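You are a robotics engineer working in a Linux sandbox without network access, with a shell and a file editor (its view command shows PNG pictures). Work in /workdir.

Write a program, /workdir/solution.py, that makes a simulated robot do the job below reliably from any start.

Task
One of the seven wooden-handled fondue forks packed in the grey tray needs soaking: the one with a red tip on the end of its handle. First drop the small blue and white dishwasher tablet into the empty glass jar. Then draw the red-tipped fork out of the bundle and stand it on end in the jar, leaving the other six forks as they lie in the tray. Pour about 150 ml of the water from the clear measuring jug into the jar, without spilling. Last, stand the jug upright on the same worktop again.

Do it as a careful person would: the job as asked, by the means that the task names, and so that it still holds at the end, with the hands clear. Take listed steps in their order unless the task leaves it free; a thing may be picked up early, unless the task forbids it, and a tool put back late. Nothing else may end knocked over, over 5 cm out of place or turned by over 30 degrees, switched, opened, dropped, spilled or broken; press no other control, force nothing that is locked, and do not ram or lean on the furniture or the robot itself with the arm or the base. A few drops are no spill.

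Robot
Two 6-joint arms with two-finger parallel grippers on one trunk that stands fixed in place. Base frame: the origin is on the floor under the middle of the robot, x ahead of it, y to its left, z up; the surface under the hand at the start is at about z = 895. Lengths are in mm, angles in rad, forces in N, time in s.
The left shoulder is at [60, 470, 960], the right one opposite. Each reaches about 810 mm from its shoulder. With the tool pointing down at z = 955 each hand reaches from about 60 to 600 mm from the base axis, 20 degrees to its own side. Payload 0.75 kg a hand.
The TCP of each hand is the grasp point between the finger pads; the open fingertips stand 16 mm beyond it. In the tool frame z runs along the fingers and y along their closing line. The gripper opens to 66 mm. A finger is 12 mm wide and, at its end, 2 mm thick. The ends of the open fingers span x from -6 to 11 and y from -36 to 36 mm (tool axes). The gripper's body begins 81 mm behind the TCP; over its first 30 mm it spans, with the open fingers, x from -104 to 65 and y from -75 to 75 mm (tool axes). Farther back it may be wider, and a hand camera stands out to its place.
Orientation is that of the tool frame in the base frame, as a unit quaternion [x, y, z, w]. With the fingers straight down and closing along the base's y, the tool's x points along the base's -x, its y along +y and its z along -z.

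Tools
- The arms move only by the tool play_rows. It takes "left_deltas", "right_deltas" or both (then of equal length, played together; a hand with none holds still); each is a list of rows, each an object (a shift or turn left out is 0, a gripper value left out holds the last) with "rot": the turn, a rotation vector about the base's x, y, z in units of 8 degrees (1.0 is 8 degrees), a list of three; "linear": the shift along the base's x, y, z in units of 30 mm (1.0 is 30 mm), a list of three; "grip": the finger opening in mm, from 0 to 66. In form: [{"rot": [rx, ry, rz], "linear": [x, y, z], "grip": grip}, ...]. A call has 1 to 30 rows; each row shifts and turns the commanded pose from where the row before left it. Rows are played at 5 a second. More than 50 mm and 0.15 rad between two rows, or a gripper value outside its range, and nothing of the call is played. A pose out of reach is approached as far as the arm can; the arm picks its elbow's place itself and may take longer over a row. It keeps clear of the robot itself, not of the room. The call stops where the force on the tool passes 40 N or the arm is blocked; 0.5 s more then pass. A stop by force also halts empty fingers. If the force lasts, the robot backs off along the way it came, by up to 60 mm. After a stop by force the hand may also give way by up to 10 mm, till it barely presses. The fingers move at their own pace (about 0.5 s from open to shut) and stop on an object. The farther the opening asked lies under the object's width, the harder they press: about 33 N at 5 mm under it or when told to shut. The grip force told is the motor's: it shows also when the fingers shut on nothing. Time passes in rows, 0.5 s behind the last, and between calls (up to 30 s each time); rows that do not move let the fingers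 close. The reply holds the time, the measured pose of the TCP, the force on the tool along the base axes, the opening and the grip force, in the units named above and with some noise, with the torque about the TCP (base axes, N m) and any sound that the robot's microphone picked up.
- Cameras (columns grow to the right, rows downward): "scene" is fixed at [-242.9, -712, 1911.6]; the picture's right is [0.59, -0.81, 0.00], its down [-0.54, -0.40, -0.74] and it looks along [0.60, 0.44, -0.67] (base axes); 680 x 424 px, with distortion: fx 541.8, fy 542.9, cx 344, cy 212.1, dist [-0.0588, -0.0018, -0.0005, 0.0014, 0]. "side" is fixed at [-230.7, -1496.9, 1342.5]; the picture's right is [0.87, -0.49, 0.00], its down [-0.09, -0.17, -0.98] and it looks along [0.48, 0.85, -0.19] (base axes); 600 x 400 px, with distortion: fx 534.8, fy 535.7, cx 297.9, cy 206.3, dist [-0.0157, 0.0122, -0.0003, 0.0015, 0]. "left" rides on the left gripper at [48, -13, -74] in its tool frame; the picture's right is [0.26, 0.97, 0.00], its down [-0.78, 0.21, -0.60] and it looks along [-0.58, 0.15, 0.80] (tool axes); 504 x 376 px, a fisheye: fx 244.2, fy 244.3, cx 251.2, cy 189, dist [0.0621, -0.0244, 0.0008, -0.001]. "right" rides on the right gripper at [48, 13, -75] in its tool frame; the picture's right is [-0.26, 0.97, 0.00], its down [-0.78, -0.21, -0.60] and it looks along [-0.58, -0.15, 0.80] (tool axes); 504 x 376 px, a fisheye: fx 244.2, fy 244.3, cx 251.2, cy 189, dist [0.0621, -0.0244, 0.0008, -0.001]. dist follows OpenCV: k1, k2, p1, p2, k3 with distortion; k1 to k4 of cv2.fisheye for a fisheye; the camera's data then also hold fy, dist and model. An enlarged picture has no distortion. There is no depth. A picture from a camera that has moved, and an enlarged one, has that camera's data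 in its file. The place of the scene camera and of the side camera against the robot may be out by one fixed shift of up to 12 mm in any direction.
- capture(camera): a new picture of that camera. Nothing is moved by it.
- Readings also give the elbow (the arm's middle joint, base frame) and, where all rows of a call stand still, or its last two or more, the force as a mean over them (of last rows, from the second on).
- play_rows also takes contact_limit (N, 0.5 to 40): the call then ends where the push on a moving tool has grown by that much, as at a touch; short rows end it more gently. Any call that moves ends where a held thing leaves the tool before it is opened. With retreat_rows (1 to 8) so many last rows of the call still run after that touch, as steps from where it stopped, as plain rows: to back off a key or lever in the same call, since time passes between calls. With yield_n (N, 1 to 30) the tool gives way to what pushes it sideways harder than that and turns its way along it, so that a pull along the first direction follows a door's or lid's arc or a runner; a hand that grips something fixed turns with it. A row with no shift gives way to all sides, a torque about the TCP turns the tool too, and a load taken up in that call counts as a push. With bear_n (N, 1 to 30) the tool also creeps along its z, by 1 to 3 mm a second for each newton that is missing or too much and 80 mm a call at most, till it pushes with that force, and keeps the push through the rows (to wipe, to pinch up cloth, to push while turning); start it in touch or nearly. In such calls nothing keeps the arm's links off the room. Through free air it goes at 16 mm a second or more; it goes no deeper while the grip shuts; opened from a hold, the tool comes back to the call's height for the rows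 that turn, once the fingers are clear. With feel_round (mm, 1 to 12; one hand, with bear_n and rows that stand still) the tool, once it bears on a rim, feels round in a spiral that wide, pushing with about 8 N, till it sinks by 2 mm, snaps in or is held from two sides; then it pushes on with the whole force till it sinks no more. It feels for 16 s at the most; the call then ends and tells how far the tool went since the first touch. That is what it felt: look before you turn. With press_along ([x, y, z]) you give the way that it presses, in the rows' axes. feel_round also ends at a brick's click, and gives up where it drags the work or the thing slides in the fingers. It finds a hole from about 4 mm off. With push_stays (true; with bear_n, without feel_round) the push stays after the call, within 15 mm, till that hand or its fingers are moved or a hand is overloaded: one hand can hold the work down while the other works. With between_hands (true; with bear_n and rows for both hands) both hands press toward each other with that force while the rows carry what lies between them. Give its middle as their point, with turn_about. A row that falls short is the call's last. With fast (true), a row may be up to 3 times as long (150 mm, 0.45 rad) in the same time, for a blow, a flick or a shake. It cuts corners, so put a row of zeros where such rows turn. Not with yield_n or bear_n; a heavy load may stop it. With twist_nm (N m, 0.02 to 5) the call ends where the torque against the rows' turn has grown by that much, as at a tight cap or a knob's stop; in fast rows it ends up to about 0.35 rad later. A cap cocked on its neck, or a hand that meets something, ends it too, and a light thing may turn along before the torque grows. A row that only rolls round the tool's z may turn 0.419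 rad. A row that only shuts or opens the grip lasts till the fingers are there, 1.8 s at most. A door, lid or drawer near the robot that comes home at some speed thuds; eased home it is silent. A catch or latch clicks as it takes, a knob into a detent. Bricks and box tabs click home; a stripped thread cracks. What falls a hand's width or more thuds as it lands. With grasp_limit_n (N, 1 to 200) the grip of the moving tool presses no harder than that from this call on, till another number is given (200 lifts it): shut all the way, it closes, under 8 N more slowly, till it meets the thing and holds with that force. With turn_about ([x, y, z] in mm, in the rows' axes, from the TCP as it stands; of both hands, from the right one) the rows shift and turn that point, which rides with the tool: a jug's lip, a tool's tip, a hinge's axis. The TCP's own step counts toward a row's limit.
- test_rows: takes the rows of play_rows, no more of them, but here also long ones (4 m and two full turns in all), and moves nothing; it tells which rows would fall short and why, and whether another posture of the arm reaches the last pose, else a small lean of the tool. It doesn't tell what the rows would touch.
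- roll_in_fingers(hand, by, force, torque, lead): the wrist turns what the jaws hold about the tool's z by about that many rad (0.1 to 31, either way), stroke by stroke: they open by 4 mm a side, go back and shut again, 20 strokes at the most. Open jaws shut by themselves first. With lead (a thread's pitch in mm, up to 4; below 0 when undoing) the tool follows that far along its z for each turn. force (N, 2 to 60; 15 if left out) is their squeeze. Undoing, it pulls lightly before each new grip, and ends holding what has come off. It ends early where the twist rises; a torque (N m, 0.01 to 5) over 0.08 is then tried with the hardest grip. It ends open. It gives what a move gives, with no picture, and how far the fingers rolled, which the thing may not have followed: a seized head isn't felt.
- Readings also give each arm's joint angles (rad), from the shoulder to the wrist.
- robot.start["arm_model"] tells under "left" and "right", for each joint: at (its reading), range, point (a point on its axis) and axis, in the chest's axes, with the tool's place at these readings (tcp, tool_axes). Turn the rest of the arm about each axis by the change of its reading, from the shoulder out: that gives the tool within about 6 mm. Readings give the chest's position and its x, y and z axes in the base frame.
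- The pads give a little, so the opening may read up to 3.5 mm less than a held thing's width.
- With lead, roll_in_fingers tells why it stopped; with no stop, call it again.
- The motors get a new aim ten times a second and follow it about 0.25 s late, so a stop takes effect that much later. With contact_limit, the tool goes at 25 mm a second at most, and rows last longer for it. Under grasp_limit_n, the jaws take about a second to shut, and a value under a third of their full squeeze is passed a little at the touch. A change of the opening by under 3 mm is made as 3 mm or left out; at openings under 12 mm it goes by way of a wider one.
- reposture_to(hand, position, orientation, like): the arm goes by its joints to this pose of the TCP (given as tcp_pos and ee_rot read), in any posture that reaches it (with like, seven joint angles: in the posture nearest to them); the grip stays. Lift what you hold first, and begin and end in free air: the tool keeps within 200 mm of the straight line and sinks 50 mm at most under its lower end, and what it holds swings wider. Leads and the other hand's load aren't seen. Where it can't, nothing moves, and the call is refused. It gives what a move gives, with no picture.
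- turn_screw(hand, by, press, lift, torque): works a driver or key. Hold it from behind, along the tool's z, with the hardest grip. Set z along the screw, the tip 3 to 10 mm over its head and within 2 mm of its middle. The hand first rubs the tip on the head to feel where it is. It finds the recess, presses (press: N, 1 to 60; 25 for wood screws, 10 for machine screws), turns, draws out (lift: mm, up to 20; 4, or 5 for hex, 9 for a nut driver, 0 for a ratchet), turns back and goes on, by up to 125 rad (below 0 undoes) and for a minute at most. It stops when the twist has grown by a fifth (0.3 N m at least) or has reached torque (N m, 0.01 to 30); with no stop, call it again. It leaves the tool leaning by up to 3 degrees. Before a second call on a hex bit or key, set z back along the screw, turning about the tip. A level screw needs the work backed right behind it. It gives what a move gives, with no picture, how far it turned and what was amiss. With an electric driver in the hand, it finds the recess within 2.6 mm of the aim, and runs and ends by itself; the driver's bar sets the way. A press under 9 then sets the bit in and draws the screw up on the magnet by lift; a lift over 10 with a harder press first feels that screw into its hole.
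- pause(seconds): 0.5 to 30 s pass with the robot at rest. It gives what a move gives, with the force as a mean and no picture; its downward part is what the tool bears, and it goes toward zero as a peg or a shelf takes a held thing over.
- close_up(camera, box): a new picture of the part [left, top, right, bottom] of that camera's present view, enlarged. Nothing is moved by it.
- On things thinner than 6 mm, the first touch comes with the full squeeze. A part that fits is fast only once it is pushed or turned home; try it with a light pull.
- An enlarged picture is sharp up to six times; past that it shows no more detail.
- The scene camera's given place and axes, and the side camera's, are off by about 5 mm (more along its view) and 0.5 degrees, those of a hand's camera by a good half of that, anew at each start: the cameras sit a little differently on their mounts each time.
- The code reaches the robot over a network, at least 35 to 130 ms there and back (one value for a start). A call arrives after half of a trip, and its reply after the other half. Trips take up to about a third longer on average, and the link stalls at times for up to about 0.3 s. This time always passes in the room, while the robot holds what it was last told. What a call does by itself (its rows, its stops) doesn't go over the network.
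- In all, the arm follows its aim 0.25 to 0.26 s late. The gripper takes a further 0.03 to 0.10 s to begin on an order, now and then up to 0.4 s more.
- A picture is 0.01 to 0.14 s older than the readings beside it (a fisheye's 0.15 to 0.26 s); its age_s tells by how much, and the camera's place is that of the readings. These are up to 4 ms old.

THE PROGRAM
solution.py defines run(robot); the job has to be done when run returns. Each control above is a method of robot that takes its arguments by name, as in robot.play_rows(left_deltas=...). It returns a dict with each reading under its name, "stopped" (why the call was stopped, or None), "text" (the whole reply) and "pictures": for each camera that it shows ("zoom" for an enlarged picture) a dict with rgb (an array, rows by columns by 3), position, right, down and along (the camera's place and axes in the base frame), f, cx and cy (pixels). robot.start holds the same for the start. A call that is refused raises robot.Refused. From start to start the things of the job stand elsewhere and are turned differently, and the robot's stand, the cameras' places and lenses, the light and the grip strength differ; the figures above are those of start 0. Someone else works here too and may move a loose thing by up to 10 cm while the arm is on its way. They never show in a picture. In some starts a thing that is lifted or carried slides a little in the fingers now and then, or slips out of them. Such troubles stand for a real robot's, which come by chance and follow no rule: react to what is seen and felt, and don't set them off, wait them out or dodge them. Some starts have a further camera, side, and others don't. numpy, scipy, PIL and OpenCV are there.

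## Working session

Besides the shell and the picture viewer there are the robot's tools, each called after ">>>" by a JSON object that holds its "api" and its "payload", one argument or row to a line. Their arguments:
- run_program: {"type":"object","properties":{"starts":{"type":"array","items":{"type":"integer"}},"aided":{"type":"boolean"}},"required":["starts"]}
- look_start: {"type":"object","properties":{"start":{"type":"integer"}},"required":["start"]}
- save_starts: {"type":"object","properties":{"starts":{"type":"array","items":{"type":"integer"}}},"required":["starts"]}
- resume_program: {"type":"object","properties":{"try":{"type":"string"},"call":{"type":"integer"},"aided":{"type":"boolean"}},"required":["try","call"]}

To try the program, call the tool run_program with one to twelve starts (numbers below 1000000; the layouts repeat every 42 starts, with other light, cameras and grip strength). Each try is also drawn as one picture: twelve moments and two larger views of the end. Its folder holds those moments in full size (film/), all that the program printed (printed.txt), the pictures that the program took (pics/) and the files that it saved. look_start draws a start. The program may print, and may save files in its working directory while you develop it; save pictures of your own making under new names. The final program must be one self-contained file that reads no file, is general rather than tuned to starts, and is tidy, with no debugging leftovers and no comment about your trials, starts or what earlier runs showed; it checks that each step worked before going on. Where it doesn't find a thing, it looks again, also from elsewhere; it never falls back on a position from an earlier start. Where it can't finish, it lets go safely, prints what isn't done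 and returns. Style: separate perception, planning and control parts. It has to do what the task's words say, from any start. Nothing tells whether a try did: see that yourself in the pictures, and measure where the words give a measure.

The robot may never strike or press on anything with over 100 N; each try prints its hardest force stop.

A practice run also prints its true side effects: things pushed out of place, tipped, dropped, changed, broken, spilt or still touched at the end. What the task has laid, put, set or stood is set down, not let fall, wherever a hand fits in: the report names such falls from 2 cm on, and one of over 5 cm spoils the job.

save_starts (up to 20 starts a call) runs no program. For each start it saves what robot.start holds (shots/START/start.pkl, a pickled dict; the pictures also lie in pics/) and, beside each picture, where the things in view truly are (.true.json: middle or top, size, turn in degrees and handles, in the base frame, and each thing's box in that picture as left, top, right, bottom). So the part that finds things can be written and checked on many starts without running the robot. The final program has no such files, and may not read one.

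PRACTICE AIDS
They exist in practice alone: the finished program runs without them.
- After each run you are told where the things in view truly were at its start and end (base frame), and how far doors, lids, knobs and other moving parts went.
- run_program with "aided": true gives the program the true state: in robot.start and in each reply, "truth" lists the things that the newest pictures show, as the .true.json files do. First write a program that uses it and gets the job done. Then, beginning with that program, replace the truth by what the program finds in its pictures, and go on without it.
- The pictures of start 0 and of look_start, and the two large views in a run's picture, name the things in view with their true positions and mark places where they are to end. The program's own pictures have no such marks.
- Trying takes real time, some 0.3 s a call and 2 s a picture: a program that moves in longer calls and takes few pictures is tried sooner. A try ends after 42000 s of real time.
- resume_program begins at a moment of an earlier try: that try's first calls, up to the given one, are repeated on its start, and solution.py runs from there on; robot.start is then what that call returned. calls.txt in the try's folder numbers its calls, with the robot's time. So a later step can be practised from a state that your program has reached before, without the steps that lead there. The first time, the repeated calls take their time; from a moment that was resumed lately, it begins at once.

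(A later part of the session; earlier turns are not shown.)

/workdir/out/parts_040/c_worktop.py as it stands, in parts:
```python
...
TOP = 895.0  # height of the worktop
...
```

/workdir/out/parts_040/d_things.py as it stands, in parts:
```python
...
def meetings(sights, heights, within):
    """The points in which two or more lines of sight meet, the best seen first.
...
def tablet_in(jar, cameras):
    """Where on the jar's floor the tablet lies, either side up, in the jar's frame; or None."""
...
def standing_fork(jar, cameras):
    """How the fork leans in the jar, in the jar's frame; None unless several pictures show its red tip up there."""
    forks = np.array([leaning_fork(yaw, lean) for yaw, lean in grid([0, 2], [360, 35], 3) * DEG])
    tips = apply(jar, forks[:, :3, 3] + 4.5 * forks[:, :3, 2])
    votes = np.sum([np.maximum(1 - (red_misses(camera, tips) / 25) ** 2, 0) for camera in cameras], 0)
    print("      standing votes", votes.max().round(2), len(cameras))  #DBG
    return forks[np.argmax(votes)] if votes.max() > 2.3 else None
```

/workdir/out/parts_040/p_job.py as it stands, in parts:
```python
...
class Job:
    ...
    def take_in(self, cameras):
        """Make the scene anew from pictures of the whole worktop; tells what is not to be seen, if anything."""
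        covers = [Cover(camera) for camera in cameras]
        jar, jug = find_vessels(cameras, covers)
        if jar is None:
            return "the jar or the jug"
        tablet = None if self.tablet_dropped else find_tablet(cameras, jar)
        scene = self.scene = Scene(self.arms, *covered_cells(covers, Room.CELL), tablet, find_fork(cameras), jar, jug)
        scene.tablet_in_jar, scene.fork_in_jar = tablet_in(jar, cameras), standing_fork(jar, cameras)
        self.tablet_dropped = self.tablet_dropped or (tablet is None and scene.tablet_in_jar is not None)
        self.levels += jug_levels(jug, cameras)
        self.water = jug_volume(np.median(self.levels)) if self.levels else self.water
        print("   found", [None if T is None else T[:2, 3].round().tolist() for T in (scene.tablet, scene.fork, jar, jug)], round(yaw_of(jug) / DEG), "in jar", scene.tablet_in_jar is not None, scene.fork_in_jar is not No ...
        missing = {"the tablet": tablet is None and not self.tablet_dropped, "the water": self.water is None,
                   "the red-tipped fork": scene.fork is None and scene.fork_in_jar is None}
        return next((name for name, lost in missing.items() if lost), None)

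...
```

View /workdir/runs/040_start1075/film.png

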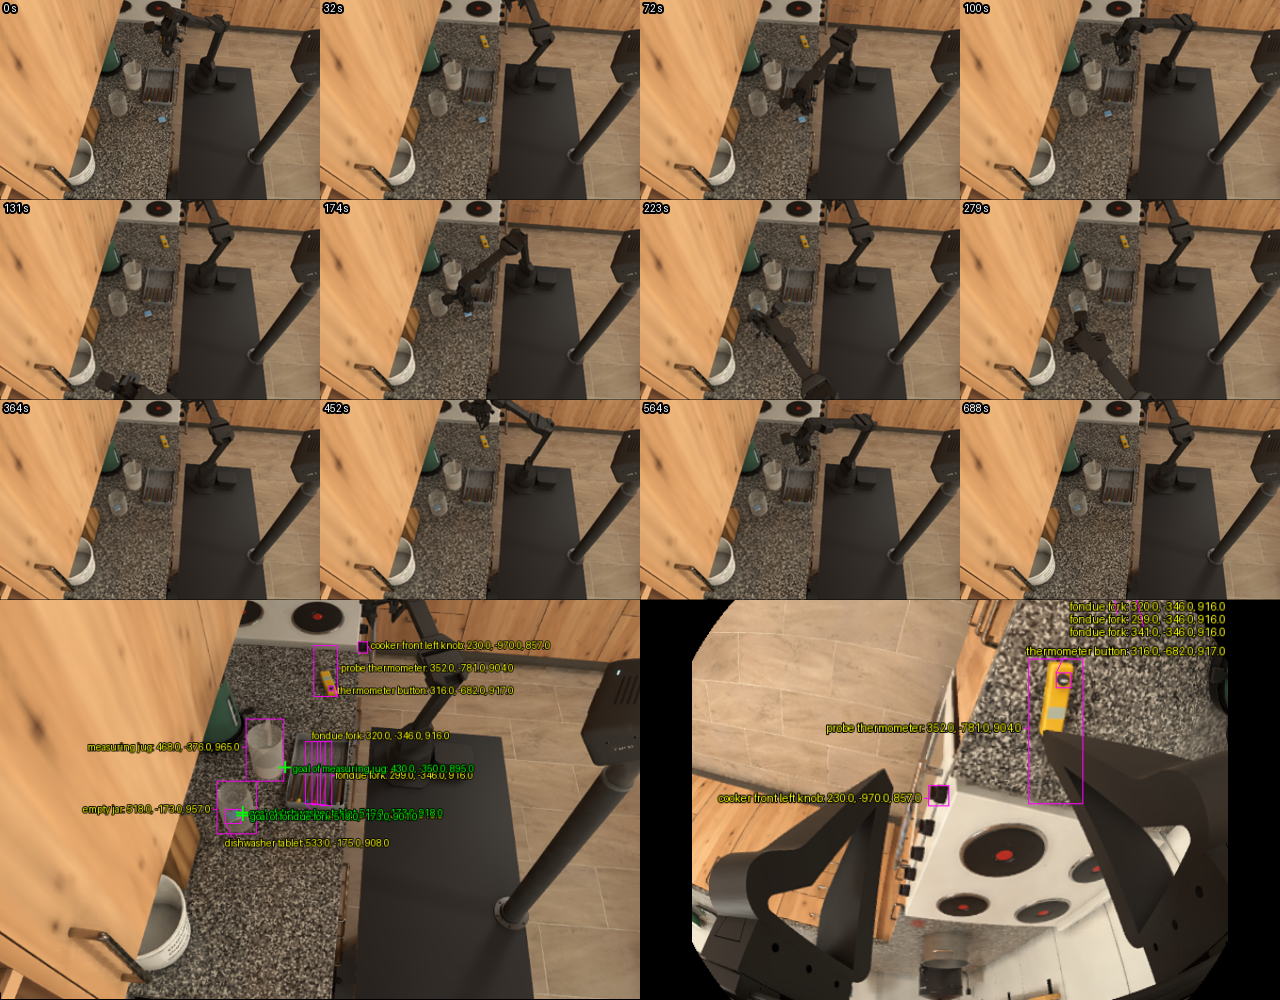

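```bash
cd /workdir && cat parts/d_things.py
```

```text
# ======================================================================================
# Perception: the things of the job. A vessel's frame is at the middle of its foot, z upward,
# and the jug's spout lies along x. The tablet's is at its middle, z towards its blue face;
# the fork's is at its red tip, z towards the prongs.
# ======================================================================================

TABLET_SIZE = np.array([36.0, 26.0, 14.0])
JAR_HEIGHT, JAR_FLOOR, JAR_BORE, JAR_MOUTH = 125.0, 6.0, 40.0, 35.0
JAR_PROFILE = np.array([(43, 2), (44, 10), (44, 97), (38, 110), (38, JAR_HEIGHT)])  # radius, height
JUG_HEIGHT = 140.0
JUG_PROFILE = np.array([(43, 1), (48, JUG_HEIGHT)])
JUG_HANDLE = np.array([(-52, 0, 118.7), (-73, 0, 117.5), (-83, 0, 114), (-88, 0, 105), (-87.3, 0, 87),
                       (-86.7, 0, 68), (-86, 0, 50), (-82, 0, 40), (-73, 0, 34.5), (-50, 0, 30)])
HANDLE_RADIUS = 6.2
FORK_LENGTH, FORK_HANDLE, FORK_RADIUS = 246.0, 100.0, 5.0
TRAY_RIM = 30.0
SURE = 0.95  # the evidence under an outline that shows a vessel is there


def standing(x, y, yaw=0.0, height=0.0):
    return pose(rotation(yaw * Z), on_top([x, y], height))


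def yaw_of(T):
    return np.arctan2(T[1, 0], T[0, 0])


def ring(radius, height, angles):
    return np.stack(np.broadcast_arrays(radius * np.cos(angles), radius * np.sin(angles), height), -1)


def facing_arc(eye, radius, height, half=70 * DEG, count=8):
    """The part of a level circle that faces the eye."""
    return strokes(ring(radius, height, np.arctan2(eye[1], eye[0]) + np.linspace(-half, half, count + 1)))


def vessel_outline(profile, eye):
    """Flanks, rim and foot of a round vessel, as seen from eye in its own frame."""
    heights = np.linspace(profile[0, 1] + 4, profile[-1, 1], 9)
    radii = np.interp(heights, profile[:, 1], profile[:, 0])
    bearing, aside = np.arctan2(eye[1], eye[0]), np.arccos(np.minimum(radii / np.hypot(*eye[:2]), 0.9))
    flanks = [strokes(ring(radii, heights, bearing + side * aside)) for side in (-1, 1)]
    return np.concatenate(flanks + [strokes(ring(*profile[-1], np.linspace(0.4, 2 * np.pi - 0.4, 19))),
                                    facing_arc(eye, *profile[0])])


def tube_outline(line, radius, eye):
    """The two flanks of a round bar along a line of points."""
    pieces = strokes(line)
    aside = radius * unit(np.cross(pieces[:, 1] - pieces[:, 0], pieces.mean(1) - eye))[:, None]
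    return np.concatenate([pieces + aside, pieces - aside])


def jar_outline(eye):
    return vessel_outline(JAR_PROFILE, eye)


def jug_body_outline(eye):
    return vessel_outline(JUG_PROFILE, eye)


def jug_outline(eye):
    return np.concatenate([jug_body_outline(eye), tube_outline(JUG_HANDLE, HANDLE_RADIUS, eye)])


def tablet_outline(eye):
    """The tablet's border, and the seam between its two colours."""
    half, lines = TABLET_SIZE / 2 - 0.4, []
    for along, a, b in ((X, Y, Z), (Y, Z, X), (Z, X, Y)):
        corners = np.array([a + b, a - b, b - a, -a - b]) * half
        aside = unit(corners - eye) @ np.cross(along, eye)
        lines += [(corners[np.argmin(aside)], along), (corners[np.argmax(aside)], along)]
    lines += [(np.sign(eye) * half * X, Y), (np.sign(eye) * half * Y, X)]
    return np.concatenate([strokes(middle + np.outer(np.linspace(-0.8, 0.8, 3), along * half)) for middle, along in lines])


def fork_outline(eye):
    across = unit(np.cross(Z, eye)) * FORK_RADIUS * 0.7
    ends = [[[*across[:2], z], [*-across[:2], z]] for z in (0.0, 10.0)]
    return np.concatenate([tube_outline(np.outer(np.linspace(2, FORK_HANDLE - 5, 9), Z), FORK_RADIUS, eye), ends])


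def better_half(values, weights):
    """The weighted mean of the better half of some values; a thing may be hidden in the other pictures."""
    order, quota = np.argsort(-values), weights.sum() * (len(values) // 2 + 1) / len(values)
    return float(np.diff(np.minimum(np.r_[0, np.cumsum(weights[order])], quota)) @ values[order] / quota)


def fit_thing(shape, T, cameras, shift, turn, reaches, depth=3.0, about=(0, 0, 0)):
    """Refine a thing's pose, doubtful by shift (mm) and turn (rad) along the base's axes; also the evidence."""
    spread = np.r_[np.broadcast_to(shift, 3), np.broadcast_to(turn, 3)].astype(float)
    free, pivot = spread > 0, pose(p=about)

    def moved(numbers):
        six = np.zeros(6)
        six[free] = numbers
        return nudged(T @ pivot, six) @ inverse(pivot)

    def outline(numbers, camera):
        P = moved(numbers)
        return apply(P, shape(apply(inverse(P), camera.position)))

    def shown(numbers, camera):
        return camera.shows(outline(numbers, camera).mean(1)).mean()

    cameras = [camera for camera in cameras if shown(0 * spread[free], camera) > 0.3]
    if not cameras:
        return T, 0.0
    numbers, evidence = fit_outline(outline, cameras, 0 * spread[free], spread[free], reaches, depth)
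    return moved(numbers), better_half(evidence, np.array([shown(numbers, camera) ** 2 + 1e-6 for camera in cameras]))


def grid(low, high, step):
    return np.stack(np.meshgrid(*[np.arange(a, b, step) for a, b in zip(low, high)]), -1).reshape(-1, 2)


def peaks(points, scores, apart, count):
    """The best points, no two of them near each other."""
    chosen = []
    while len(chosen) < count and len(points):
        chosen.append(points[np.argmax(scores)])
        far = np.linalg.norm(points - chosen[-1], axis=1) > apart
        points, scores = points[far], scores[far]
    return chosen


def veiled_places(covers, places, count):
    """Those of some places where something round, pale and of a jar's size dims the worktop's speckle."""
    turn = np.r_[np.linspace(-90, 90, 7), [-90, 90] * 3, np.linspace(90, 270, 7)] * DEG
    height = np.r_[np.zeros(7), np.repeat([30, 60, 90], 2), np.full(7, 120)]
    scores = np.zeros(len(places))
    for cover in covers:
        eye = cover.eye
        angles = np.arctan2(eye[1] - places[:, 1], eye[0] - places[:, 0])[:, None] + turn

        def behind(layer, radius):
            points = on_top(places)[:, None] + ring(radius, height, angles)
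            ground = eye + (points - eye) * ((eye[2] - TOP) / np.maximum(eye[2] - points[..., 2], 1))[..., None]
            return sample(np.pad(layer[1:-1, 1:-1].astype(np.float32), 1), (ground[..., :2] - MAP_FROM)[..., ::-1])

        inside = behind(cover.bare, 32) + behind(cover.bare, 12)
        scores += (behind(cover.bare, 57) * behind(cover.veiled, 32) - 0.5 * inside).sum(1)
    return peaks(places[scores > 0], scores[scores > 0], 50, count)


def handle_evidence(camera, jugs):
    """For each of some poses of the jug in one place: how well a pale bar with two edges shows where its handle would be."""
    eye = apply(inverse(jugs[0]), camera.position)
    wall = apply(jugs[0], np.concatenate([facing_arc(eye, 46, height).mean(1) for height in (80, 100, 120)]))
    if camera.shows(wall).sum() < 4:
        return np.zeros(len(jugs))
    pale = np.median(sample(camera.rgb, camera.project(wall[camera.shows(wall)])), 0)
    flanks = np.array([apply(T, tube_outline(JUG_HANDLE, HANDLE_RADIUS, apply(inverse(T), camera.position))) for T in jugs])
    scale = camera.focal[0] / np.linalg.norm(eye - 70 * Z)
    edges = edge_evidence(camera, camera.project(flanks.reshape(-1, 2, 3)), np.linspace(-2, 2, 7) * scale, max(4 * scale, 2.5))[0]
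    edges = np.minimum(np.sqrt(np.maximum(edges.max(1), 0)), 1.2).reshape(len(jugs), 2, -1).min(1)
    pieces = strokes(JUG_HANDLE)
    bar = np.array([apply(T, np.linspace(pieces[:, 0], pieces[:, 1], 7, axis=1)[:, 1:-1]) for T in jugs])
    colour = sample(camera.rgb, camera.project(bar)) / pale
    milky = np.clip((colour.min(-1) - np.ptp(colour, axis=-1) - 0.55) / 0.2, -1, 1).mean(-1)
    shown = camera.shows(bar.mean(2).reshape(-1, 3)).reshape(milky.shape)
    return (milky * np.where(milky > 0, edges, 0.5) * shown).mean(1)


def vessel_fits(shape, places, cameras):
    """(evidence, pose) of a round vessel fitted at each place, the best first."""
    fits = [fit_thing(shape, standing(*xy), cameras, (8, 8, 0), 0, (16, 6, 3))[::-1] for xy in places]
    return sorted(fits, key=lambda fit: -fit[0])


def with_handle(body, cameras):
    """The jug's whole pose, given that of its round body."""
    jugs = [standing(*body[:2, 3], yaw) for yaw in np.arange(0, 360, 4) * DEG]
    T = jugs[np.argmax(np.sum([handle_evidence(camera, jugs) for camera in cameras], 0))]
    return fit_thing(jug_outline, T, cameras, (2, 2, 0), (0, 0, 0.1), (5, 2))[0]


def find_vessels(cameras, covers):
    """The jar and the jug, anywhere on the worktop; None for both if one is missing."""
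    places = veiled_places(covers, grid([250, -430], [720, 340], 6), 5)
    pairs = [(min(a, b), a + b, jar, jug) for a, jar in vessel_fits(jar_outline, places, cameras)
             for b, jug in vessel_fits(jug_body_outline, places, cameras) if np.linalg.norm(jar[:2, 3] - jug[:2, 3]) > 80]
    weaker, _, jar, jug = max(pairs, key=lambda pair: pair[1], default=(0, 0, None, None))
    return (jar, with_handle(jug, cameras)) if weaker > SURE else (None, None)


def refind_vessel(shape, last, other, cameras):
    """A vessel that stood at last and may have been moved a hand's width, though not onto the other; or None."""
    evidence, T = vessel_fits(shape, [last[:2, 3]], cameras)[0]
    print("      refind", round(evidence, 2), (T[:2, 3] - last[:2, 3]).round(1).tolist())  #DBG
    if evidence < SURE + 0.1:
        places = last[:2, 3] + grid([-126, -126], [127, 127], 6)
        places = places[np.linalg.norm(places - other[:2, 3], axis=1) > 80]
        fits = vessel_fits(shape, veiled_places(map(Cover, cameras), places, 3), cameras)
        print("         others", [(round(e, 2), (T[:2, 3] - last[:2, 3]).round(1).tolist()) for e, T in fits[:2]])  #DBG
        if fits and fits[0][0] > evidence + 0.1:
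            evidence, T = fits[0]
    return T if evidence > SURE - 0.1 else None


def held_jug(expected, tool, cameras):
    """The jug in the fingers, where it may have slid or swung round; or None. A large change has to be seen clearly."""
    def fit(start):
        T, evidence = fit_thing(jug_outline, start, cameras, 2.5, 0.08, (10, 5, 2), about=apply(inverse(expected), tool[:3, 3]))
        change = difference(inverse(T) @ tool, inverse(expected) @ tool)
        return evidence - np.linalg.norm(change[:3]) / 300 - np.linalg.norm(change[3:]) / 4, T

    fits = [fit(expected)]
    if fits[0][0] < SURE:
        for swivel, swing in grid([-30, -30], [31, 31], 15) * DEG:
            T = turned(expected, swing * tool[:3, 1], tool[:3, 3])
            fits += [fit(turned(T @ pose(p=-slide * Z), swivel * T[:3, 2], tool[:3, 3])) for slide in (0, 18)]
    score, T = max(fits, key=lambda fit: fit[0])
    print("      held", round(score, 2), len(fits), (difference(inverse(expected) @ T, np.eye(4)) * [1, 1, 1, 57, 57, 57]).round().astype(int), "tilt", round(np.arccos(T[2, 2]) / DEG, 1))  #DBG
    return T if score > SURE - 0.12 else None


def patches(mask):
    """The pixels of each connected part of a mask."""
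    _, labels, stats, _ = cv2.connectedComponentsWithStats(mask.astype(np.uint8))
    return [np.argwhere(labels == label)[:, ::-1] for label in np.flatnonzero(stats[1:, cv2.CC_STAT_AREA] >= 6) + 1]


def sightings(camera, mask, least, most):
    """(eye, ray, area) of each patch of a mask on the worktop with an area between least and most (mm2)."""
    found = []
    for pixels in patches(mask):
        point = camera.on_level(pixels, TOP + 20).mean(0)
        area = len(pixels) * (np.linalg.norm(point - camera.position) / camera.focal[0]) ** 2
        if least < area < most and camera.sees(pixels).all() and np.all(np.abs(point[:2] - [450, -50]) < [330, 560]):
            found.append((camera.position, unit(point - camera.position), area))
    return found


def meetings(sights, heights, within):
    """The points in which two or more lines of sight meet, the best seen first.

    They lie at one of some heights over the worktop; at the first, unless the lines tell otherwise.
    """
    heights = np.array(heights, float)[:, None]
    while len(sights) > 1:
        eyes, rays, areas = map(np.array, zip(*sights))
        points = eyes + rays * ((TOP + heights - eyes[:, 2]) / rays[:, 2])[..., None]
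        votes = np.maximum(1 - (np.linalg.norm(np.cross(points[:, :, None] - eyes, rays), axis=-1) / within) ** 2, 0)
        weights = (votes @ np.sqrt(areas)) * (votes.sum(-1) > 1.3) * (1 - np.abs(heights - heights[0]) / 1000)
        if not weights.any():
            return
        level, seed = np.unravel_index(np.argmax(weights), weights.shape)
        yield np.average(points[level], 0, votes[level, seed])
        sights = [sight for sight, vote in zip(sights, votes[level, seed]) if vote == 0]


def channels(camera):
    return np.moveaxis(blur(camera.rgb, 0.7) + 8, -1, 0)


def blue_mask(camera):
    r, g, b = channels(camera)
    return (b > 1.3 * r) & (g > 1.12 * r) & (b > g) & (g > 0.6 * b) & (b > 70)


def tablet_likeness(tablets, cameras):
    """For each of many poses, up to 1: how well the tablet's blue, and its white where that faces up, fit the pictures."""
    steps = (-0.8, -0.27, 0.27, 0.8)
    spots = np.array([np.roll([side, u, v], k) for k in range(3) for side in (-1, 1) for u in steps for v in steps])
    areas = TABLET_SIZE.prod() / (np.abs(np.trunc(spots)) @ TABLET_SIZE) / 16
    points, normals = [np.einsum("nij,mj->nmi", tablets[:, :3, :3], v) for v in (spots * TABLET_SIZE / 2, np.trunc(spots))]
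    blue, white = spots[:, 2] > 0, (spots[:, 2] < 0) & (normals[..., 2] > 0.7)
    middle, disc, scores = tablets[:, :3, 3].mean(0), grid([-34, -34], [35, 35], 2), []
    for camera in cameras:
        if camera.shows(middle[None])[0]:
            pixels, mask = camera.project(points + tablets[:, None, :3, 3]), blue_mask(camera).astype(np.float32)
            around = middle + disc[np.linalg.norm(disc, axis=1) < 34] @ tool_axes(middle - camera.position, X)[:, :2].T
            all_blue = 4 * sample(mask, camera.project(around)).sum()
            shown = np.maximum(normals @ unit(camera.position - middle), 0) * areas
            found = np.minimum((shown * blue * sample(mask, pixels)).sum(-1), all_blue)
            found += (shown * white * sample(np.clip((channels(camera).min(0) - 140) / 30, 0, 1) * (1 - mask), pixels)).sum(-1)
            scores.append(2 * found / ((shown * (blue + 2 * white)).sum(-1) + all_blue + 30))
    return np.mean(np.sort(scores, 0)[len(scores) // 3:], 0) if scores else np.zeros(len(tablets))


def tablet_about(middle, cameras):
    """The likeness and the pose of the tablet near a point: on any of its faces, on the worktop or on something low."""
    fits = []
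    for turn, size in ((0 * X, 14), (np.pi * X, 14), (np.pi / 2 * X, 26), (np.pi / 2 * Y, 36)):
        raised = middle[2] - TOP > size / 2 + 12
        tablets = np.array([standing(*xy, yaw, middle[2] - TOP - 2 if raised else size / 2) @ pose(rotation(turn))
                            for xy in middle[:2] + grid([-12, -12], [13, 13], 4) for yaw in np.arange(0, 360, 15) * DEG])
        T = tablets[np.argmax(tablet_likeness(tablets, cameras))]
        T = fit_thing(tablet_outline, T, cameras, (3, 3, 3 * raised), (0.1 * raised, 0.1 * raised, 0.2), (4, 2, 1.5), 2.0)[0]
        fits.append((tablet_likeness(T[None], cameras)[0] - size / 500, T))
    print("      tablet likeness", [round(float(fit[0]), 2) for fit in fits], (middle - TOP * Z).round())  #DBG
    return max(fits, key=lambda fit: fit[0])


def find_tablet(cameras, jar):
    """The tablet outside the jar, or None."""
    sights = [sight for camera in cameras for sight in sightings(camera, blue_mask(camera), 70, 1700)]
    fits = [tablet_about(middle, cameras) for middle in meetings(sights, [11, *range(4, 56, 3)], 22)
            if np.linalg.norm(middle[:2] - jar[:2, 3]) > 48]
    likeness, T = max(fits, key=lambda fit: fit[0], default=(0, None))
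    return T if likeness > 0.6 else None


def refind_tablet(last, cameras):
    """The tablet from near by; None if it no longer lies as it did."""
    tablets = np.array([nudged(last, np.r_[xy, 0, 0, 0, yaw]) for xy in grid([-18, -18], [19, 19], 3) for yaw in np.arange(-90, 90, 15) * DEG])
    T = tablets[np.argmax(tablet_likeness(tablets, cameras))]
    T = fit_thing(tablet_outline, T, cameras, (3, 3, 0), (0, 0, 0.2), (4, 2, 1.5), 2.0)[0]
    print("      tablet again", tablet_likeness(T[None], cameras).round(2), (difference(T, last) * [1, 1, 1, 57, 57, 57]).round(1))  #DBG
    unmoved = apart(T, last) < 14 and abs(difference(T, last)[5]) < 25 * DEG
    return T if unmoved and tablet_likeness(T[None], cameras)[0] > 0.5 else None


def tablet_in(jar, cameras):
    """Where on the jar's floor the tablet lies, either side up, in the jar's frame; or None."""
    places = grid([-22, -22], [23, 23], 2)
    places = np.pad(places[np.linalg.norm(places, axis=1) < 23], ((0, 0), (0, 1)))
    turn = np.arange(8) * np.pi / 4
    lump = np.concatenate([ring(11, JAR_FLOOR + 3, turn), ring(11, JAR_FLOOR + 12, turn), ring(4, JAR_FLOOR + 8, turn)])
    shares = []
    for camera in cameras:
        pixels = camera.project(apply(jar, places[:, None] + lump))
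        if camera.sees(pixels).all():
            colour = blur(camera.rgb, 1.5 * camera.focal[0] / np.linalg.norm(jar[:3, 3] - camera.position)) + 8
            floor = camera.project(apply(jar, ring(36, np.array([[10], [25]]), np.arange(24) * np.pi / 12)))
            seen = sample(colour, pixels) / np.median(sample(colour, floor), (0, 1))
            shares.append((((seen[..., 2] > 1.2 * seen[..., 0]) & (seen[..., 2] > 1)) | (seen.min(-1) > 1.22)).mean(1))
    print("      tablet shares", [round(float(s.max()), 2) for s in shares])  #DBG
    showing = [share for share in shares if share.max() > 0.7]
    if 2 * len(showing) <= len(shares):
        return None
    share = np.mean(showing, 0)
    return places[share > share.max() - 0.05].mean(0)


def red_mask(camera):
    r, g, b = channels(camera)
    return (r > 1.75 * g) & (b > 0.8 * g) & (r > 60)


def red_misses(camera, tips):
    """How far each of some points lies from the nearest line of sight to something small and red."""
    sight = tips - camera.position
    misses = np.full(len(tips), np.inf)
    for pixels in patches(red_mask(camera)):
        area = len(pixels) * (np.linalg.norm(sight, axis=1) / camera.focal[0]) ** 2
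        miss = np.linalg.norm(np.cross(sight, camera.rays(pixels.mean(0))), axis=1)
        misses = np.where((area > 15) & (area < 300), np.minimum(misses, miss), misses)
    return misses


def fork_from(tip, slopes, cameras):
    """The fork with its red tip at a point: it lies the way, at one of some slopes, in which a strip of wood shows."""
    ways = np.array([ring(np.cos(slope), np.sin(slope), np.arange(0, 360, 1.5) * DEG) for slope in slopes])
    lines, wood = tip + ways[..., None, :] * np.arange(10, FORK_HANDLE - 10, 3)[:, None], np.zeros(ways.shape[:2])
    for camera in cameras:
        r, _, b = channels(camera)
        aside = 8 * unit(np.cross(ways, tip - camera.position))[..., None, :]
        pixels = camera.project([lines, lines + aside, lines - aside])
        middle, *flanks = sample(np.clip(r - 1.15 * b, 0, 30), pixels)
        wood += ((middle - 0.4 * sum(flanks)) * camera.sees(pixels).all(0)).mean(-1)
    wood = ndimage.gaussian_filter1d(wood, 1.5, mode="wrap")
    print("      wood", wood.max(1).round())  #DBG
    way = ways.reshape(-1, 3)[np.argmax(wood * np.r_[1, np.full(len(slopes) - 1, 0.8)][:, None])]
    T = pose(tool_axes(way, Z), tip - 4.5 * way - Z)
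    return fit_thing(fork_outline, T, cameras, (2, 2, 1), (0.01, 0.01, 0.03), (3, 1.5), 2.0)[0]


def find_fork(cameras):
    """The red-tipped fork where it lies, most likely with its prongs down at the worktop's level; or None."""
    sights = [sight for camera in cameras for sight in sightings(camera, red_mask(camera), 25, 300)]
    tip = next(meetings(sights, [TRAY_RIM + 6, *range(4, 60)], 8), None)
    return None if tip is None else fork_from(tip, np.arcsin((TOP + np.array([6, 30, 55]) - tip[2]) / FORK_LENGTH), cameras)


def refind_fork(last, cameras):
    """The fork from near by, at the height at which it lay; or None."""
    sights = [sight for camera in cameras for sight in sightings(camera, red_mask(camera), 25, 300)]
    tip = next(meetings(sights, [apply(last, 4.5 * Z)[2] - TOP + 1], 8), None)
    return None if tip is None else fork_from(tip, [np.arcsin(last[2, 2])], cameras)


def held_fork(expected, cameras):
    """The fork in the fingers, where it may have slid or swivelled a little; None if its red tip is not there."""
    slides = np.arange(-30, 31.0)
    tips = apply(expected, np.outer(slides + 4.5, Z))
    votes = np.sum([np.maximum(1 - (red_misses(camera, tips) / 9) ** 2, 0) for camera in cameras], 0)
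    if not votes.any():
        return None
    T = expected @ pose(p=slides[np.argmax(votes)] * Z)
    return fit_thing(fork_outline, T, cameras, 2, 0.06, (6, 3, 1.5), 2.0, about=FORK_HANDLE / 2 * Z)[0]


def leaning_fork(yaw, lean):
    """The fork in the jar's frame, with its prongs on the floor and its stem on the rim."""
    up = np.sin(lean) * heading(yaw) + np.cos(lean) * Z
    prongs = (JAR_MOUTH - 2) * heading(yaw) + JAR_HEIGHT * Z - up * (JAR_HEIGHT - JAR_FLOOR) / up[2]
    return pose(tool_axes(-up, heading(yaw + np.pi / 2)), prongs + FORK_LENGTH * up)


def standing_fork(jar, cameras):
    """How the fork leans in the jar, in the jar's frame; None unless several pictures show its red tip up there."""
    forks = np.array([leaning_fork(yaw, lean) for yaw, lean in grid([0, 2], [360, 35], 3) * DEG])
    tips = apply(jar, forks[:, :3, 3] + 4.5 * forks[:, :3, 2])
    votes = np.sum([np.maximum(1 - (red_misses(camera, tips) / 25) ** 2, 0) for camera in cameras], 0)
    print("      standing votes", votes.max().round(2), len(cameras))  #DBG
    return forks[np.argmax(votes)] if votes.max() > 2.3 else None
```

```bash
cd /workdir && grep -h "tablet likeness" runs/03[2-9]*/log.txt runs/040*/log.txt | sed 's/.*likeness \[//' | awk -F, '{printf "%.1f\n",$1}' | sort | uniq -c; for r in runs/03[2-9]* runs/040*; do [ -f $r/log.txt ] && echo $r $(grep "tablet shares" $r/log.txt | head -3 | sed 's/ *tablet shares//' | tr -d ' ' ); done | cut -c1-230; cat runs/040_start1072/log.txt | cut -c1-200 | sed -n 15,50p
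```

```text
      2 -0.0
      5 0.0
     61 0.1
     68 0.2
      7 0.3
      3 0.4
      1 0.5
     37 0.9
runs/032_start1051 [0.08,0.0,0.0,0.0,0.0,0.0,0.0,0.0,0.0] [1.0,0.17,1.0,1.0,1.0,0.17,1.0,1.0,1.0,1.0] [1.0,0.62,1.0,1.0,1.0,0.17,1.0,1.0,1.0,1.0]
runs/032_start1052 [0.0,0.08,0.0] [1.0,1.0,1.0,0.96]
runs/032_start1053 [0.0,0.0,0.0,0.0,0.0,0.04,0.0,0.0,0.0] [0.0,0.0,0.0,0.0,0.0,0.0,0.79,0.0,0.0,0.0] [1.0,1.0,1.0,0.96,1.0,1.0,0.88,1.0,1.0,1.0,1.0]
runs/032_start1054 [0.0,0.75,0.0,0.88,0.96,0.0,0.0] [1.0,1.0,1.0,0.96,0.54,1.0,1.0,1.0]
runs/032_start1055 [0.0,0.0,0.0,0.0,0.04,0.0,0.0,0.0] [1.0,1.0,1.0,1.0,1.0,1.0,1.0,1.0,0.92] [1.0,1.0,1.0,1.0,1.0,1.0,1.0,1.0,1.0]
runs/032_start1056 [0.0,0.0,0.0,0.0,0.08,0.0,0.04,0.0,0.0,0.0] [1.0,1.0,1.0,1.0,1.0,0.92,0.96,1.0,0.96,0.96,1.0,1.0]
runs/032_start1059 [0.04,0.0,0.0,0.0,0.0] [1.0,1.0,1.0,1.0,1.0,1.0]
runs/032_start1060 [0.0,0.0,1.0,0.0,0.08,0.0,0.0,0.0] [0.12,0.08,0.17,0.0,0.0,0.0,0.0,0.0] [1.0,1.0,1.0,1.0,1.0,1.0,1.0,1.0,1.0]
runs/032_start1062 [0.0,0.0,0.0,0.0,0.0,0.0,0.0,0.0] [1.0,1.0,1.0,1.0,1.0,1.0,1.0,1.0,1.0] [1.0,1.0,1.0,1.0,1.0,1.0,1.0,1.0]
runs/033_start1092 [0.0,0.0,0.0,0.0,0.0,0.04,0.67,0.0] [0.0,0.0,0.0,0.0,0.0,0.04,0.04,0.0,0.0] [0.0,0.0,0.0,0.0,0.04,0.04,0.08,0.0,0.0]
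runs/033_start1095 [0.0,0.0,0.0,0.0,0.0,0.0,0.0,0.12,0.0,0.0,0.0] [0.0,0.0,0.0,0.0,1.0,0.0,0.0,0.0,0.62,0.0,0.0,0.0] [0.0,0.0,0.0,0.0,1.0,0.0,0.0,0.0,0.58,0.0,0.0,0.0,0.79,0.0,0.0,0.0,1.0,0.0,0.0,0.0]
runs/033_start1098 [0.04,0.04,0.08,0.0,0.0,0.0,0.0,0.0,0.0] [0.96,0.96,0.96,0.96,0.92,1.0,1.0,0.96,0.96,0.92] [0.96,0.96,0.96,0.96,0.92,1.0,1.0,0.96,0.96]
runs/033_start1101 [0.0,0.0,0.0,0.0,0.0] [0.0,0.0,0.0,0.0,0.0] [0.0,0.0,0.0,0.0,0.0]
runs/034_start1098 [0.04,0.04,0.04,0.0,0.0,0.0,0.0,0.0] [0.04,0.04,0.12,0.0,0.0,0.0,0.0,0.0,0.0] [0.96,0.96,1.0,0.96,1.0,0.92,1.0,0.92,0.92]
runs/034_start1101 [0.0,0.0,0.0,0.0,0.04] [0.0,0.0,0.0,0.0,0.0] [0.0,0.0,0.0,0.0,0.0,0.62,0.0,0.0,0.0,0.0]
runs/034_start1104 [0.0,0.0,0.0,0.0,0.0,0.0,0.0] [0.0,0.0,0.0,0.0,0.0,0.0,0.0] [0.96,1.0,0.96,1.0,0.96,1.0,0.96,1.0]
runs/034_start1107 [0.0,0.0,0.0,0.0,0.0,1.0,0.0,0.0,0.0,0.0] [0.0,0.0,0.08,0.0,0.0,0.0,0.0,0.0,0.0,0.0] [1.0,1.0,0.88,0.96,1.0,0.96,0.0,1.0,1.0,1.0,1.0]
runs/034_start1110 [0.0,0.0,0.0,0.46,0.0,0.04,0.04,0.21,0.0,0.0,0.0] [0.0,0.0,0.0,0.0,1.0,0.04,0.0,0.5,0.0,0.0,0.0] [1.0,1.0,1.0,1.0,0.71,1.0,0.96,0.46,1.0,1.0,0.96,0.96]
runs/035_start1052 [0.0,0.08,0.0] [0.96,1.0,0.96,0.92] [1.0,1.0,0.96,1.0]
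runs/035_start1054 [0.0,1.0,0.0,0.92,1.0,0.0,0.0] [0.0,0.96,0.0,0.92,0.83,0.0,0.0,0.71] [0.79,1.0,1.0,0.79,0.58,0.96,0.67,0.96]
runs/035_start1056 [0.0,0.0,0.0,0.0,0.12,0.0,0.04,0.04,0.0,0.0] [0.79,0.75,0.71,0.71,0.71,0.62,0.71,0.88,0.79,0.42,0.5,0.79] [0.58,0.5,0.5,0.46,0.71,0.62,0.71,0.83,0.83,0.46,0.38,0.46]
runs/035_start1059 [0.04,0.0,0.0,0.0,0.0] [0.04,0.0,0.0,0.0,0.0,0.0,0.0,0.0,0.0,0.0] [0.04,0.0,0.0,0.0,0.0]
runs/035_start1063 [0.0,0.12,0.0,0.0,0.0,0.33,0.0,0.0,0.0] [1.0,0.29,1.0,1.0,0.96,1.0,1.0,1.0,1.0] [1.0,0.25,1.0,1.0,0.83,1.0,1.0,1.0,1.0]
runs/035_start1068 [0.0,0.0,0.12,0.0,0.0,0.0,0.54,0.0,0.0,0.0] [0.79,0.83,1.0,0.54,0.12,0.83,0.92,0.71,0.71,0.29] [0.79,0.83,1.0,0.54,0.08,0.83,0.92,0.67,0.62]
runs/036_start1056 [0.0,0.0,0.0,0.0,0.12,0.0,0.04,0.04,0.0,0.0] [0.79,0.75,0.71,0.71,0.71,0.62,0.71,0.88,0.79,0.42,0.5,0.79] [0.58,0.5,0.5,0.46,0.71,0.62,0.71,0.83,0.83,0.46,0.38,0.46]
runs/037_start1056 [0.0,0.0,0.0,0.0,0.12,0.0,0.04,0.04,0.0,0.0] [0.79,0.75,0.71,0.71,0.71,0.62,0.71,0.88,0.79,0.42,0.5,0.79] [0.58,0.5,0.5,0.46,0.71,0.62,0.71,0.83,0.83,0.46,0.38,0.46]
runs/038_start1056 [0.0,0.0,0.0,0.0,0.12,0.0,0.04,0.04,0.0,0.0] [0.79,0.75,0.71,0.71,0.71,0.62,0.71,0.88,0.79,0.42,0.5,0.79] [0.58,0.5,0.5,0.46,0.71,0.62,0.71,0.83,0.83,0.46,0.38,0.46]
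runs/039_start1064 [0.0,0.0,0.0,0.0,0.0,0.12,0.17,0.0,0.0,0.0] [1.0,1.0,1.0,0.92,1.0,1.0,1.0,1.0,1.0,1.0,1.0] [0.96,1.0,1.0,0.92,1.0,1.0,1.0,0.96,1.0,1.0,0.92]
runs/039_start1066 [0.08,0.0,0.04,0.0] [0.96,0.75,0.96,1.0,0.83] [0.96,0.67,0.96,1.0,1.0]
runs/039_start1067 [0.08,0.0,0.0,0.0,0.5,0.0,0.0,0.0] [1.0,0.75,1.0,0.75,1.0,1.0,1.0,1.0,1.0] [1.0,0.58,1.0,0.62,1.0,1.0,1.0,1.0,1.0]
runs/039_start1069 [0.0,0.0,1.0,0.0,0.04] [0.0,0.0,1.0,0.0,0.04,0.0,0.54,0.0,0.0] [1.0,1.0,1.0,1.0,1.0,1.0]
runs/039_start1070 [0.0,0.0,0.92,0.0,0.0,1.0,0.0,0.0] [0.96,0.96,0.88,0.96,1.0,0.58,0.92,0.96,0.92] [0.96,0.96,0.83,0.75,1.0,0.67,0.92,0.96,0.92]
runs/039_start1152 [0.0,0.0,0.17,0.0,0.0,0.04,1.0,0.0,0.0,0.0] [0.67,0.67,1.0,0.62,0.75,0.62,0.88,0.75,0.88,0.67,0.58] [0.71,0.67,1.0,0.62,0.75,0.58,0.88,0.75,0.88,0.67,0.58,0.0,0.71,0.62,0.71,0.62,0.88,0.75,0.83]
runs/040_start1071 [0.0,0.0,0.0,0.0,0.0] [1.0,0.96,1.0,0.46,1.0] [1.0,0.96,1.0,0.46,0.92]
runs/040_start1072 [0.0,0.0,0.04,0.0,0.08,1.0,0.0,0.0,0.0] [0.71,0.71,0.67,0.71,1.0,1.0,1.0,0.75,0.71,0.71,0.58,1.0] [0.67,0.71,0.67,0.71,1.0,1.0,1.0,0.75,0.71,0.71,0.58,0.67]
runs/040_start1073 [0.0,0.0,0.0,0.0,0.0] [1.0,1.0,1.0,1.0,1.0] [1.0,1.0,1.0,1.0,1.0]
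runs/040_start1074 [0.0,1.0,0.0,0.08,0.0,0.0] [1.0,1.0,1.0,1.0,1.0,1.0] [1.0,1.0,1.0,1.0,1.0,1.0]
runs/040_start1075 [0.0,0.0,0.0,0.0,0.0,0.0,0.88,0.0,0.0] [0.0,0.0,0.0,0.0,0.0,0.0,0.04,0.0,0.0,1.0] [1.0,1.0,1.0,1.0,1.0,1.0,0.12,1.0,1.0,1.0]
runs/040_start1153 [0.0,0.0,0.04,0.0,0.0,0.0] [0.71,0.71,0.96,0.88,0.62,0.96,0.96] [0.58,0.58,0.79,0.79,0.42,0.71,0.71,0.88]
         others [(0.96, [0.2, -0.4]), (0.0, [-126.0, 96.0])]
      tablet likeness [0.16, 0.01, 0.17, 0.15] [339. -22.  37.]
      wood [107.  94.  71.]
      tablet shares [0.71, 0.71, 0.67, 0.71, 1.0, 1.0, 1.0, 0.75, 0.71, 0.71, 0.58, 1.0]
      standing votes 0.0 13
      levels [45.1, 45.1, 44.1, 42.7, 44.7, 43.6]
   found [None, [318.0, -19.0], [464.0, 46.0], [528.0, -109.0]] -21 in jar True False water 201
== stand_fork [100]
      wood [32.]
      wood [47.]
      wood [38.]
   fork shut right 95 [-0.3  1.2  0.9] 1.3
      opening [8.8, 8.8, 8.8]
   held [[-0.5, -0.7, 1.1], [1.0, -1.9, 1.1]]
      refind 1.19 [0.7, -0.9]
   down [ 0.5 -0.5  0.9] prongs [-3.5 22.5  9.6]
      wood [54. 56. 55.]
      tablet shares [0.67, 0.71, 0.67, 0.71, 1.0, 1.0, 1.0, 0.75, 0.71, 0.71, 0.58, 0.67]
      standing votes 6.94 13
      levels [44.9, 44.8, 44.4, 42.6, 42.8, 45.0, 43.7]
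   found [None, [634.0, -252.0], [465.0, 45.0], [528.0, -109.0]] -21 in jar True True water 202
== fill_jar [187]
   pour right [-87.   8.  78.] 330
      refind 1.25 [0.8, 0.4]
      refind 1.23 [0.4, -1.3]
      opening [7.4, 7.0, 7.8]
      held 0.95 51 [  2  -2  -3 -11  -3   7] tilt 10.7
While pouring the water: the right arm finds no free way.
   at [211]
   put down [ 528. -109.] 0.5
      wood [54. 56. 55.]
      tablet shares [0.71, 0.71, 0.67, 0.67, 1.0, 1.0, 1.0, 0.83, 0.71, 0.75, 0.58]
      standing votes 5.95 12
      levels [45.2, 45.2, 44.9, 42.8, 44.0, 44.9, 43.7]
   found [None, [635.0, -251.0], [465.0, 46.0], [532.0, -111.0]] -22 in jar True True water 202
== fill_jar [265]
```

```bash
cd /workdir && export OMP_NUM_THREADS=1 && python3 - <<'EOF'
def edit(p, pairs):
    s=open(p).read()
    for a,b in pairs:
        assert s.count(a)==1,(a,s.count(a))
        s=s.replace(a,b)
    open(p,'w').write(s)
edit('parts/d_things.py',[
('''def find_tablet(cameras, jar):
    """The tablet outside the jar, or None."""
''','''def find_tablet(cameras, jar, least):
    """The tablet outside the jar, no higher than on the forks and with at least some likeness; or None."""
'''),
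('''meetings(sights, [11, *range(4, 56, 3)], 22)
            if np.linalg.norm(middle[:2] - jar[:2, 3]) > 48]''','''meetings(sights, [11, *range(4, 120, 3)], 22)
            if np.linalg.norm(middle[:2] - jar[:2, 3]) > 48 and middle[2] < TOP + 57]'''),
('''    return T if likeness > 0.6 else None''','''    return T if likeness > least else None'''),
('''    showing = [share for share in shares if share.max() > 0.7]
    if 2 * len(showing) <= len(shares):
''','''    showing = [share for share in shares if share.max() > 0.35]
    if len(showing) <= 0.6 * len(shares):
'''),
])
edit('parts/p_job.py',[
('''        tablet = None if self.tablet_dropped else find_tablet(cameras, jar)
''','''        in_jar = tablet_in(jar, cameras)
        tablet = None if self.tablet_dropped else find_tablet(cameras, jar, 0.6 if in_jar is None else 0.8)
'''),
('''scene.fork_in_jar = tablet_in(jar, cameras), standing_fork(jar, cameras)''','''scene.fork_in_jar = in_jar, standing_fork(jar, cameras)'''),
('''(tablet is None and scene.tablet_in_jar is not None)''','''(tablet is None and in_jar is not None)'''),
])
EOF
cat dev/env.py; cat dev/t_find3.py
```

```text
import sys,glob,pickle,json,os
import numpy as np
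np.set_printoptions(suppress=True,linewidth=160,precision=2)
sys.path.insert(0,'/workdir/dev')
for _f in sorted(glob.glob('/workdir/parts/*.py')): exec(compile(open(_f).read(),_f,'exec'))
from mont import mont
from plot import plot
def start_of(s): return pickle.load(open(f'/workdir/shots/{s}/start.pkl','rb'))
_st=start_of(0)
KIN={h:Kinematics(_st['arm_model'][h],np.array(_st['chest position'],float)) for h in('left','right')}
def load_rec(run):
    log=pickle.load(open(f'/workdir/runs/{run}/rec.pkl','rb'))
    for n,k,r in log:
        for p in r.get('pictures',{}).values(): p['rgb']=cv2.imdecode(p['rgb'],1)
    return log
def cam_of(d):
    c=Camera.__new__(Camera); c.screens=NO_BALLS; c.__dict__.update(d); c.rgb=c.rgb.astype(np.float32); return c
def views(run): return [cam_of(d) for d in pickle.load(open(f'/workdir/runs/{run}/views.pkl','rb'))]
SURVEYS=[42,85,129,176,227,273,317,361,409,459]
def layout(s):
    th={}
    for k in (s%42,s%42+42,s%42+84):
      for f in glob.glob(f'/workdir/shots/{k}/pics/*.true.json'):
        for t in json.load(open(f))['things']:
            if t['name']=='right worktop' or 'centre' in t: th.setdefault(t['name'],[]).append(t)
    L={}; g=lambda n:th[n][0]
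    t=g('dishwasher tablet'); L['tablet']=np.r_[t['centre'][:2],t['yaw']*DEG]
    L['jar']=np.array(g('empty jar')['centre'][:2])
    t=g('measuring jug'); L['jug']=np.r_[np.array(t['centre'][:2])+23.5*heading(t['yaw']*DEG)[:2],t['yaw']*DEG]
    L['fork']=np.array(g('fondue fork')['centre'][:2]); L['tray']=L['fork']-[0,3]
    w=g('right worktop')['top']; L['x0']=w[0]-200; L['dy']=w[1]+250
    return L
class Replay:
    """Plays a recorded try back to the code, offline."""
    class Refused(Exception): pass
    class End(BaseException): pass
    def __init__(s,run): s.log=load_rec(run); s.start=s.log[0][2]; s.i=0
    def __getattr__(s,n):
        def f(**k):
            s.i+=1
            if s.i>=len(s.log): raise Replay.End()
            e=s.log[s.i]; assert e[0]==n,(s.i,e[0],n); s.last=e[2]; return e[2]
        return f
class FakeArm:
    def __init__(s,h):
        s.side=h; s.kinematics=KIN[h]; s.mount=inverse(pose(Rotation.from_quat(_st[h+'_ee_rot']).as_matrix(),_st[h+'_tcp_pos']))@Camera(_st['pictures'][h]).T
        s.q=Eyes.posture(s,*Eyes.PARK)
def fake_scene(s):
    L=layout(s); front,cov=pickle.load(open('/workdir/runs/018_start459/room.pkl','rb')); c=map_cells(10); R=layout(459)
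    cov=cov&~((c[...,0]<front+330)&(c[...,1]<R['dy']+320))&(np.linalg.norm(c-R['jug'][:2]-[30,-10],axis=-1)>85)
    cov=ndimage.shift(cov,[round((L['x0']-280)/10),round((L['dy']+100)/10)],order=0,mode='nearest')
    cov|=(np.abs(c-L['tray'])<[83,128]).all(-1)
    way=np.array([0,-np.cos(7*DEG),-np.sin(7*DEG)])
    return Scene([FakeArm('right'),FakeArm('left')],L['x0'],cov,standing(*L['tablet']+[0,0,np.pi/2],7),pose(tool_axes(way,Z),np.r_[L['fork'],917]-123*way),standing(*L['jar']),standing(*L['jug']))
def spy(run,*fns):
    for s in pickle.load(open(f'/workdir/runs/{run}/spy.pkl','rb')):
        if not fns or s['fn'] in fns:
            s['cams']=[cam_of(dict(d,rgb=cv2.imdecode(d['rgb'],1))) for d in s['cams']]; yield s
def lines(c,sets):
    im=np.ascontiguousarray(c.rgb.clip(0,255).astype(np.uint8))
    for shape,T,col in sets:
        P=apply(T,shape(apply(inverse(T),c.position))); v=c.shows(P.mean(1))
        for a,b in c.project(P[v]): cv2.line(im,tuple(np.round(a*16).astype(int)),tuple(np.round((a+(b-a)*0.5)*16).astype(int)),col,1,cv2.LINE_AA,4)
    return im
def scene_from(cams,dropped=True):
    import io,contextlib
    j=Job.__new__(Job); j.arms=[FakeArm('right'),FakeArm('left')]; j.tablet_dropped=dropped; j.levels=[]; j.water=None
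    with contextlib.redirect_stdout(io.StringIO()): j.take_in(cams)
    return j.scene
def all_looks(*pats):
    """(name, start, cameras) of recorded look-overs."""
    for p in pats or ('018','032','033','034'):
        for d in sorted(glob.glob(f'/workdir/runs/{p}*')):
            run=d.split('/')[-1]; s=int(run.split('start')[1])
            if os.path.exists(d+'/views.pkl'): yield run,s,views(run)
            elif os.path.exists(d+'/spy.pkl'):
                for x in spy(run,'find_vessels'): yield run+':%d'%x['i'],s,x['cams']
exec(open('/workdir/dev/env.py').read())
import io,contextlib,time
for name,s,cams in all_looks(*sys.argv[1:]):
    if int((name+':0').split(':')[1])>125: continue
    L=layout(s); o=io.StringIO(); t=time.time()
    with contextlib.redirect_stdout(o): F=find_tablet(cams,standing(*L['jar']))
    print(name,len(cams),None if F is None else ((F[:3,3]-[*L['tablet'][:2],895]).round(1).tolist(),F[2,:3].round().tolist()),'%.0fs'%(time.time()-t),o.getvalue().replace('      tablet likeness','').replace('\n',';')[:130],flush=True)
```

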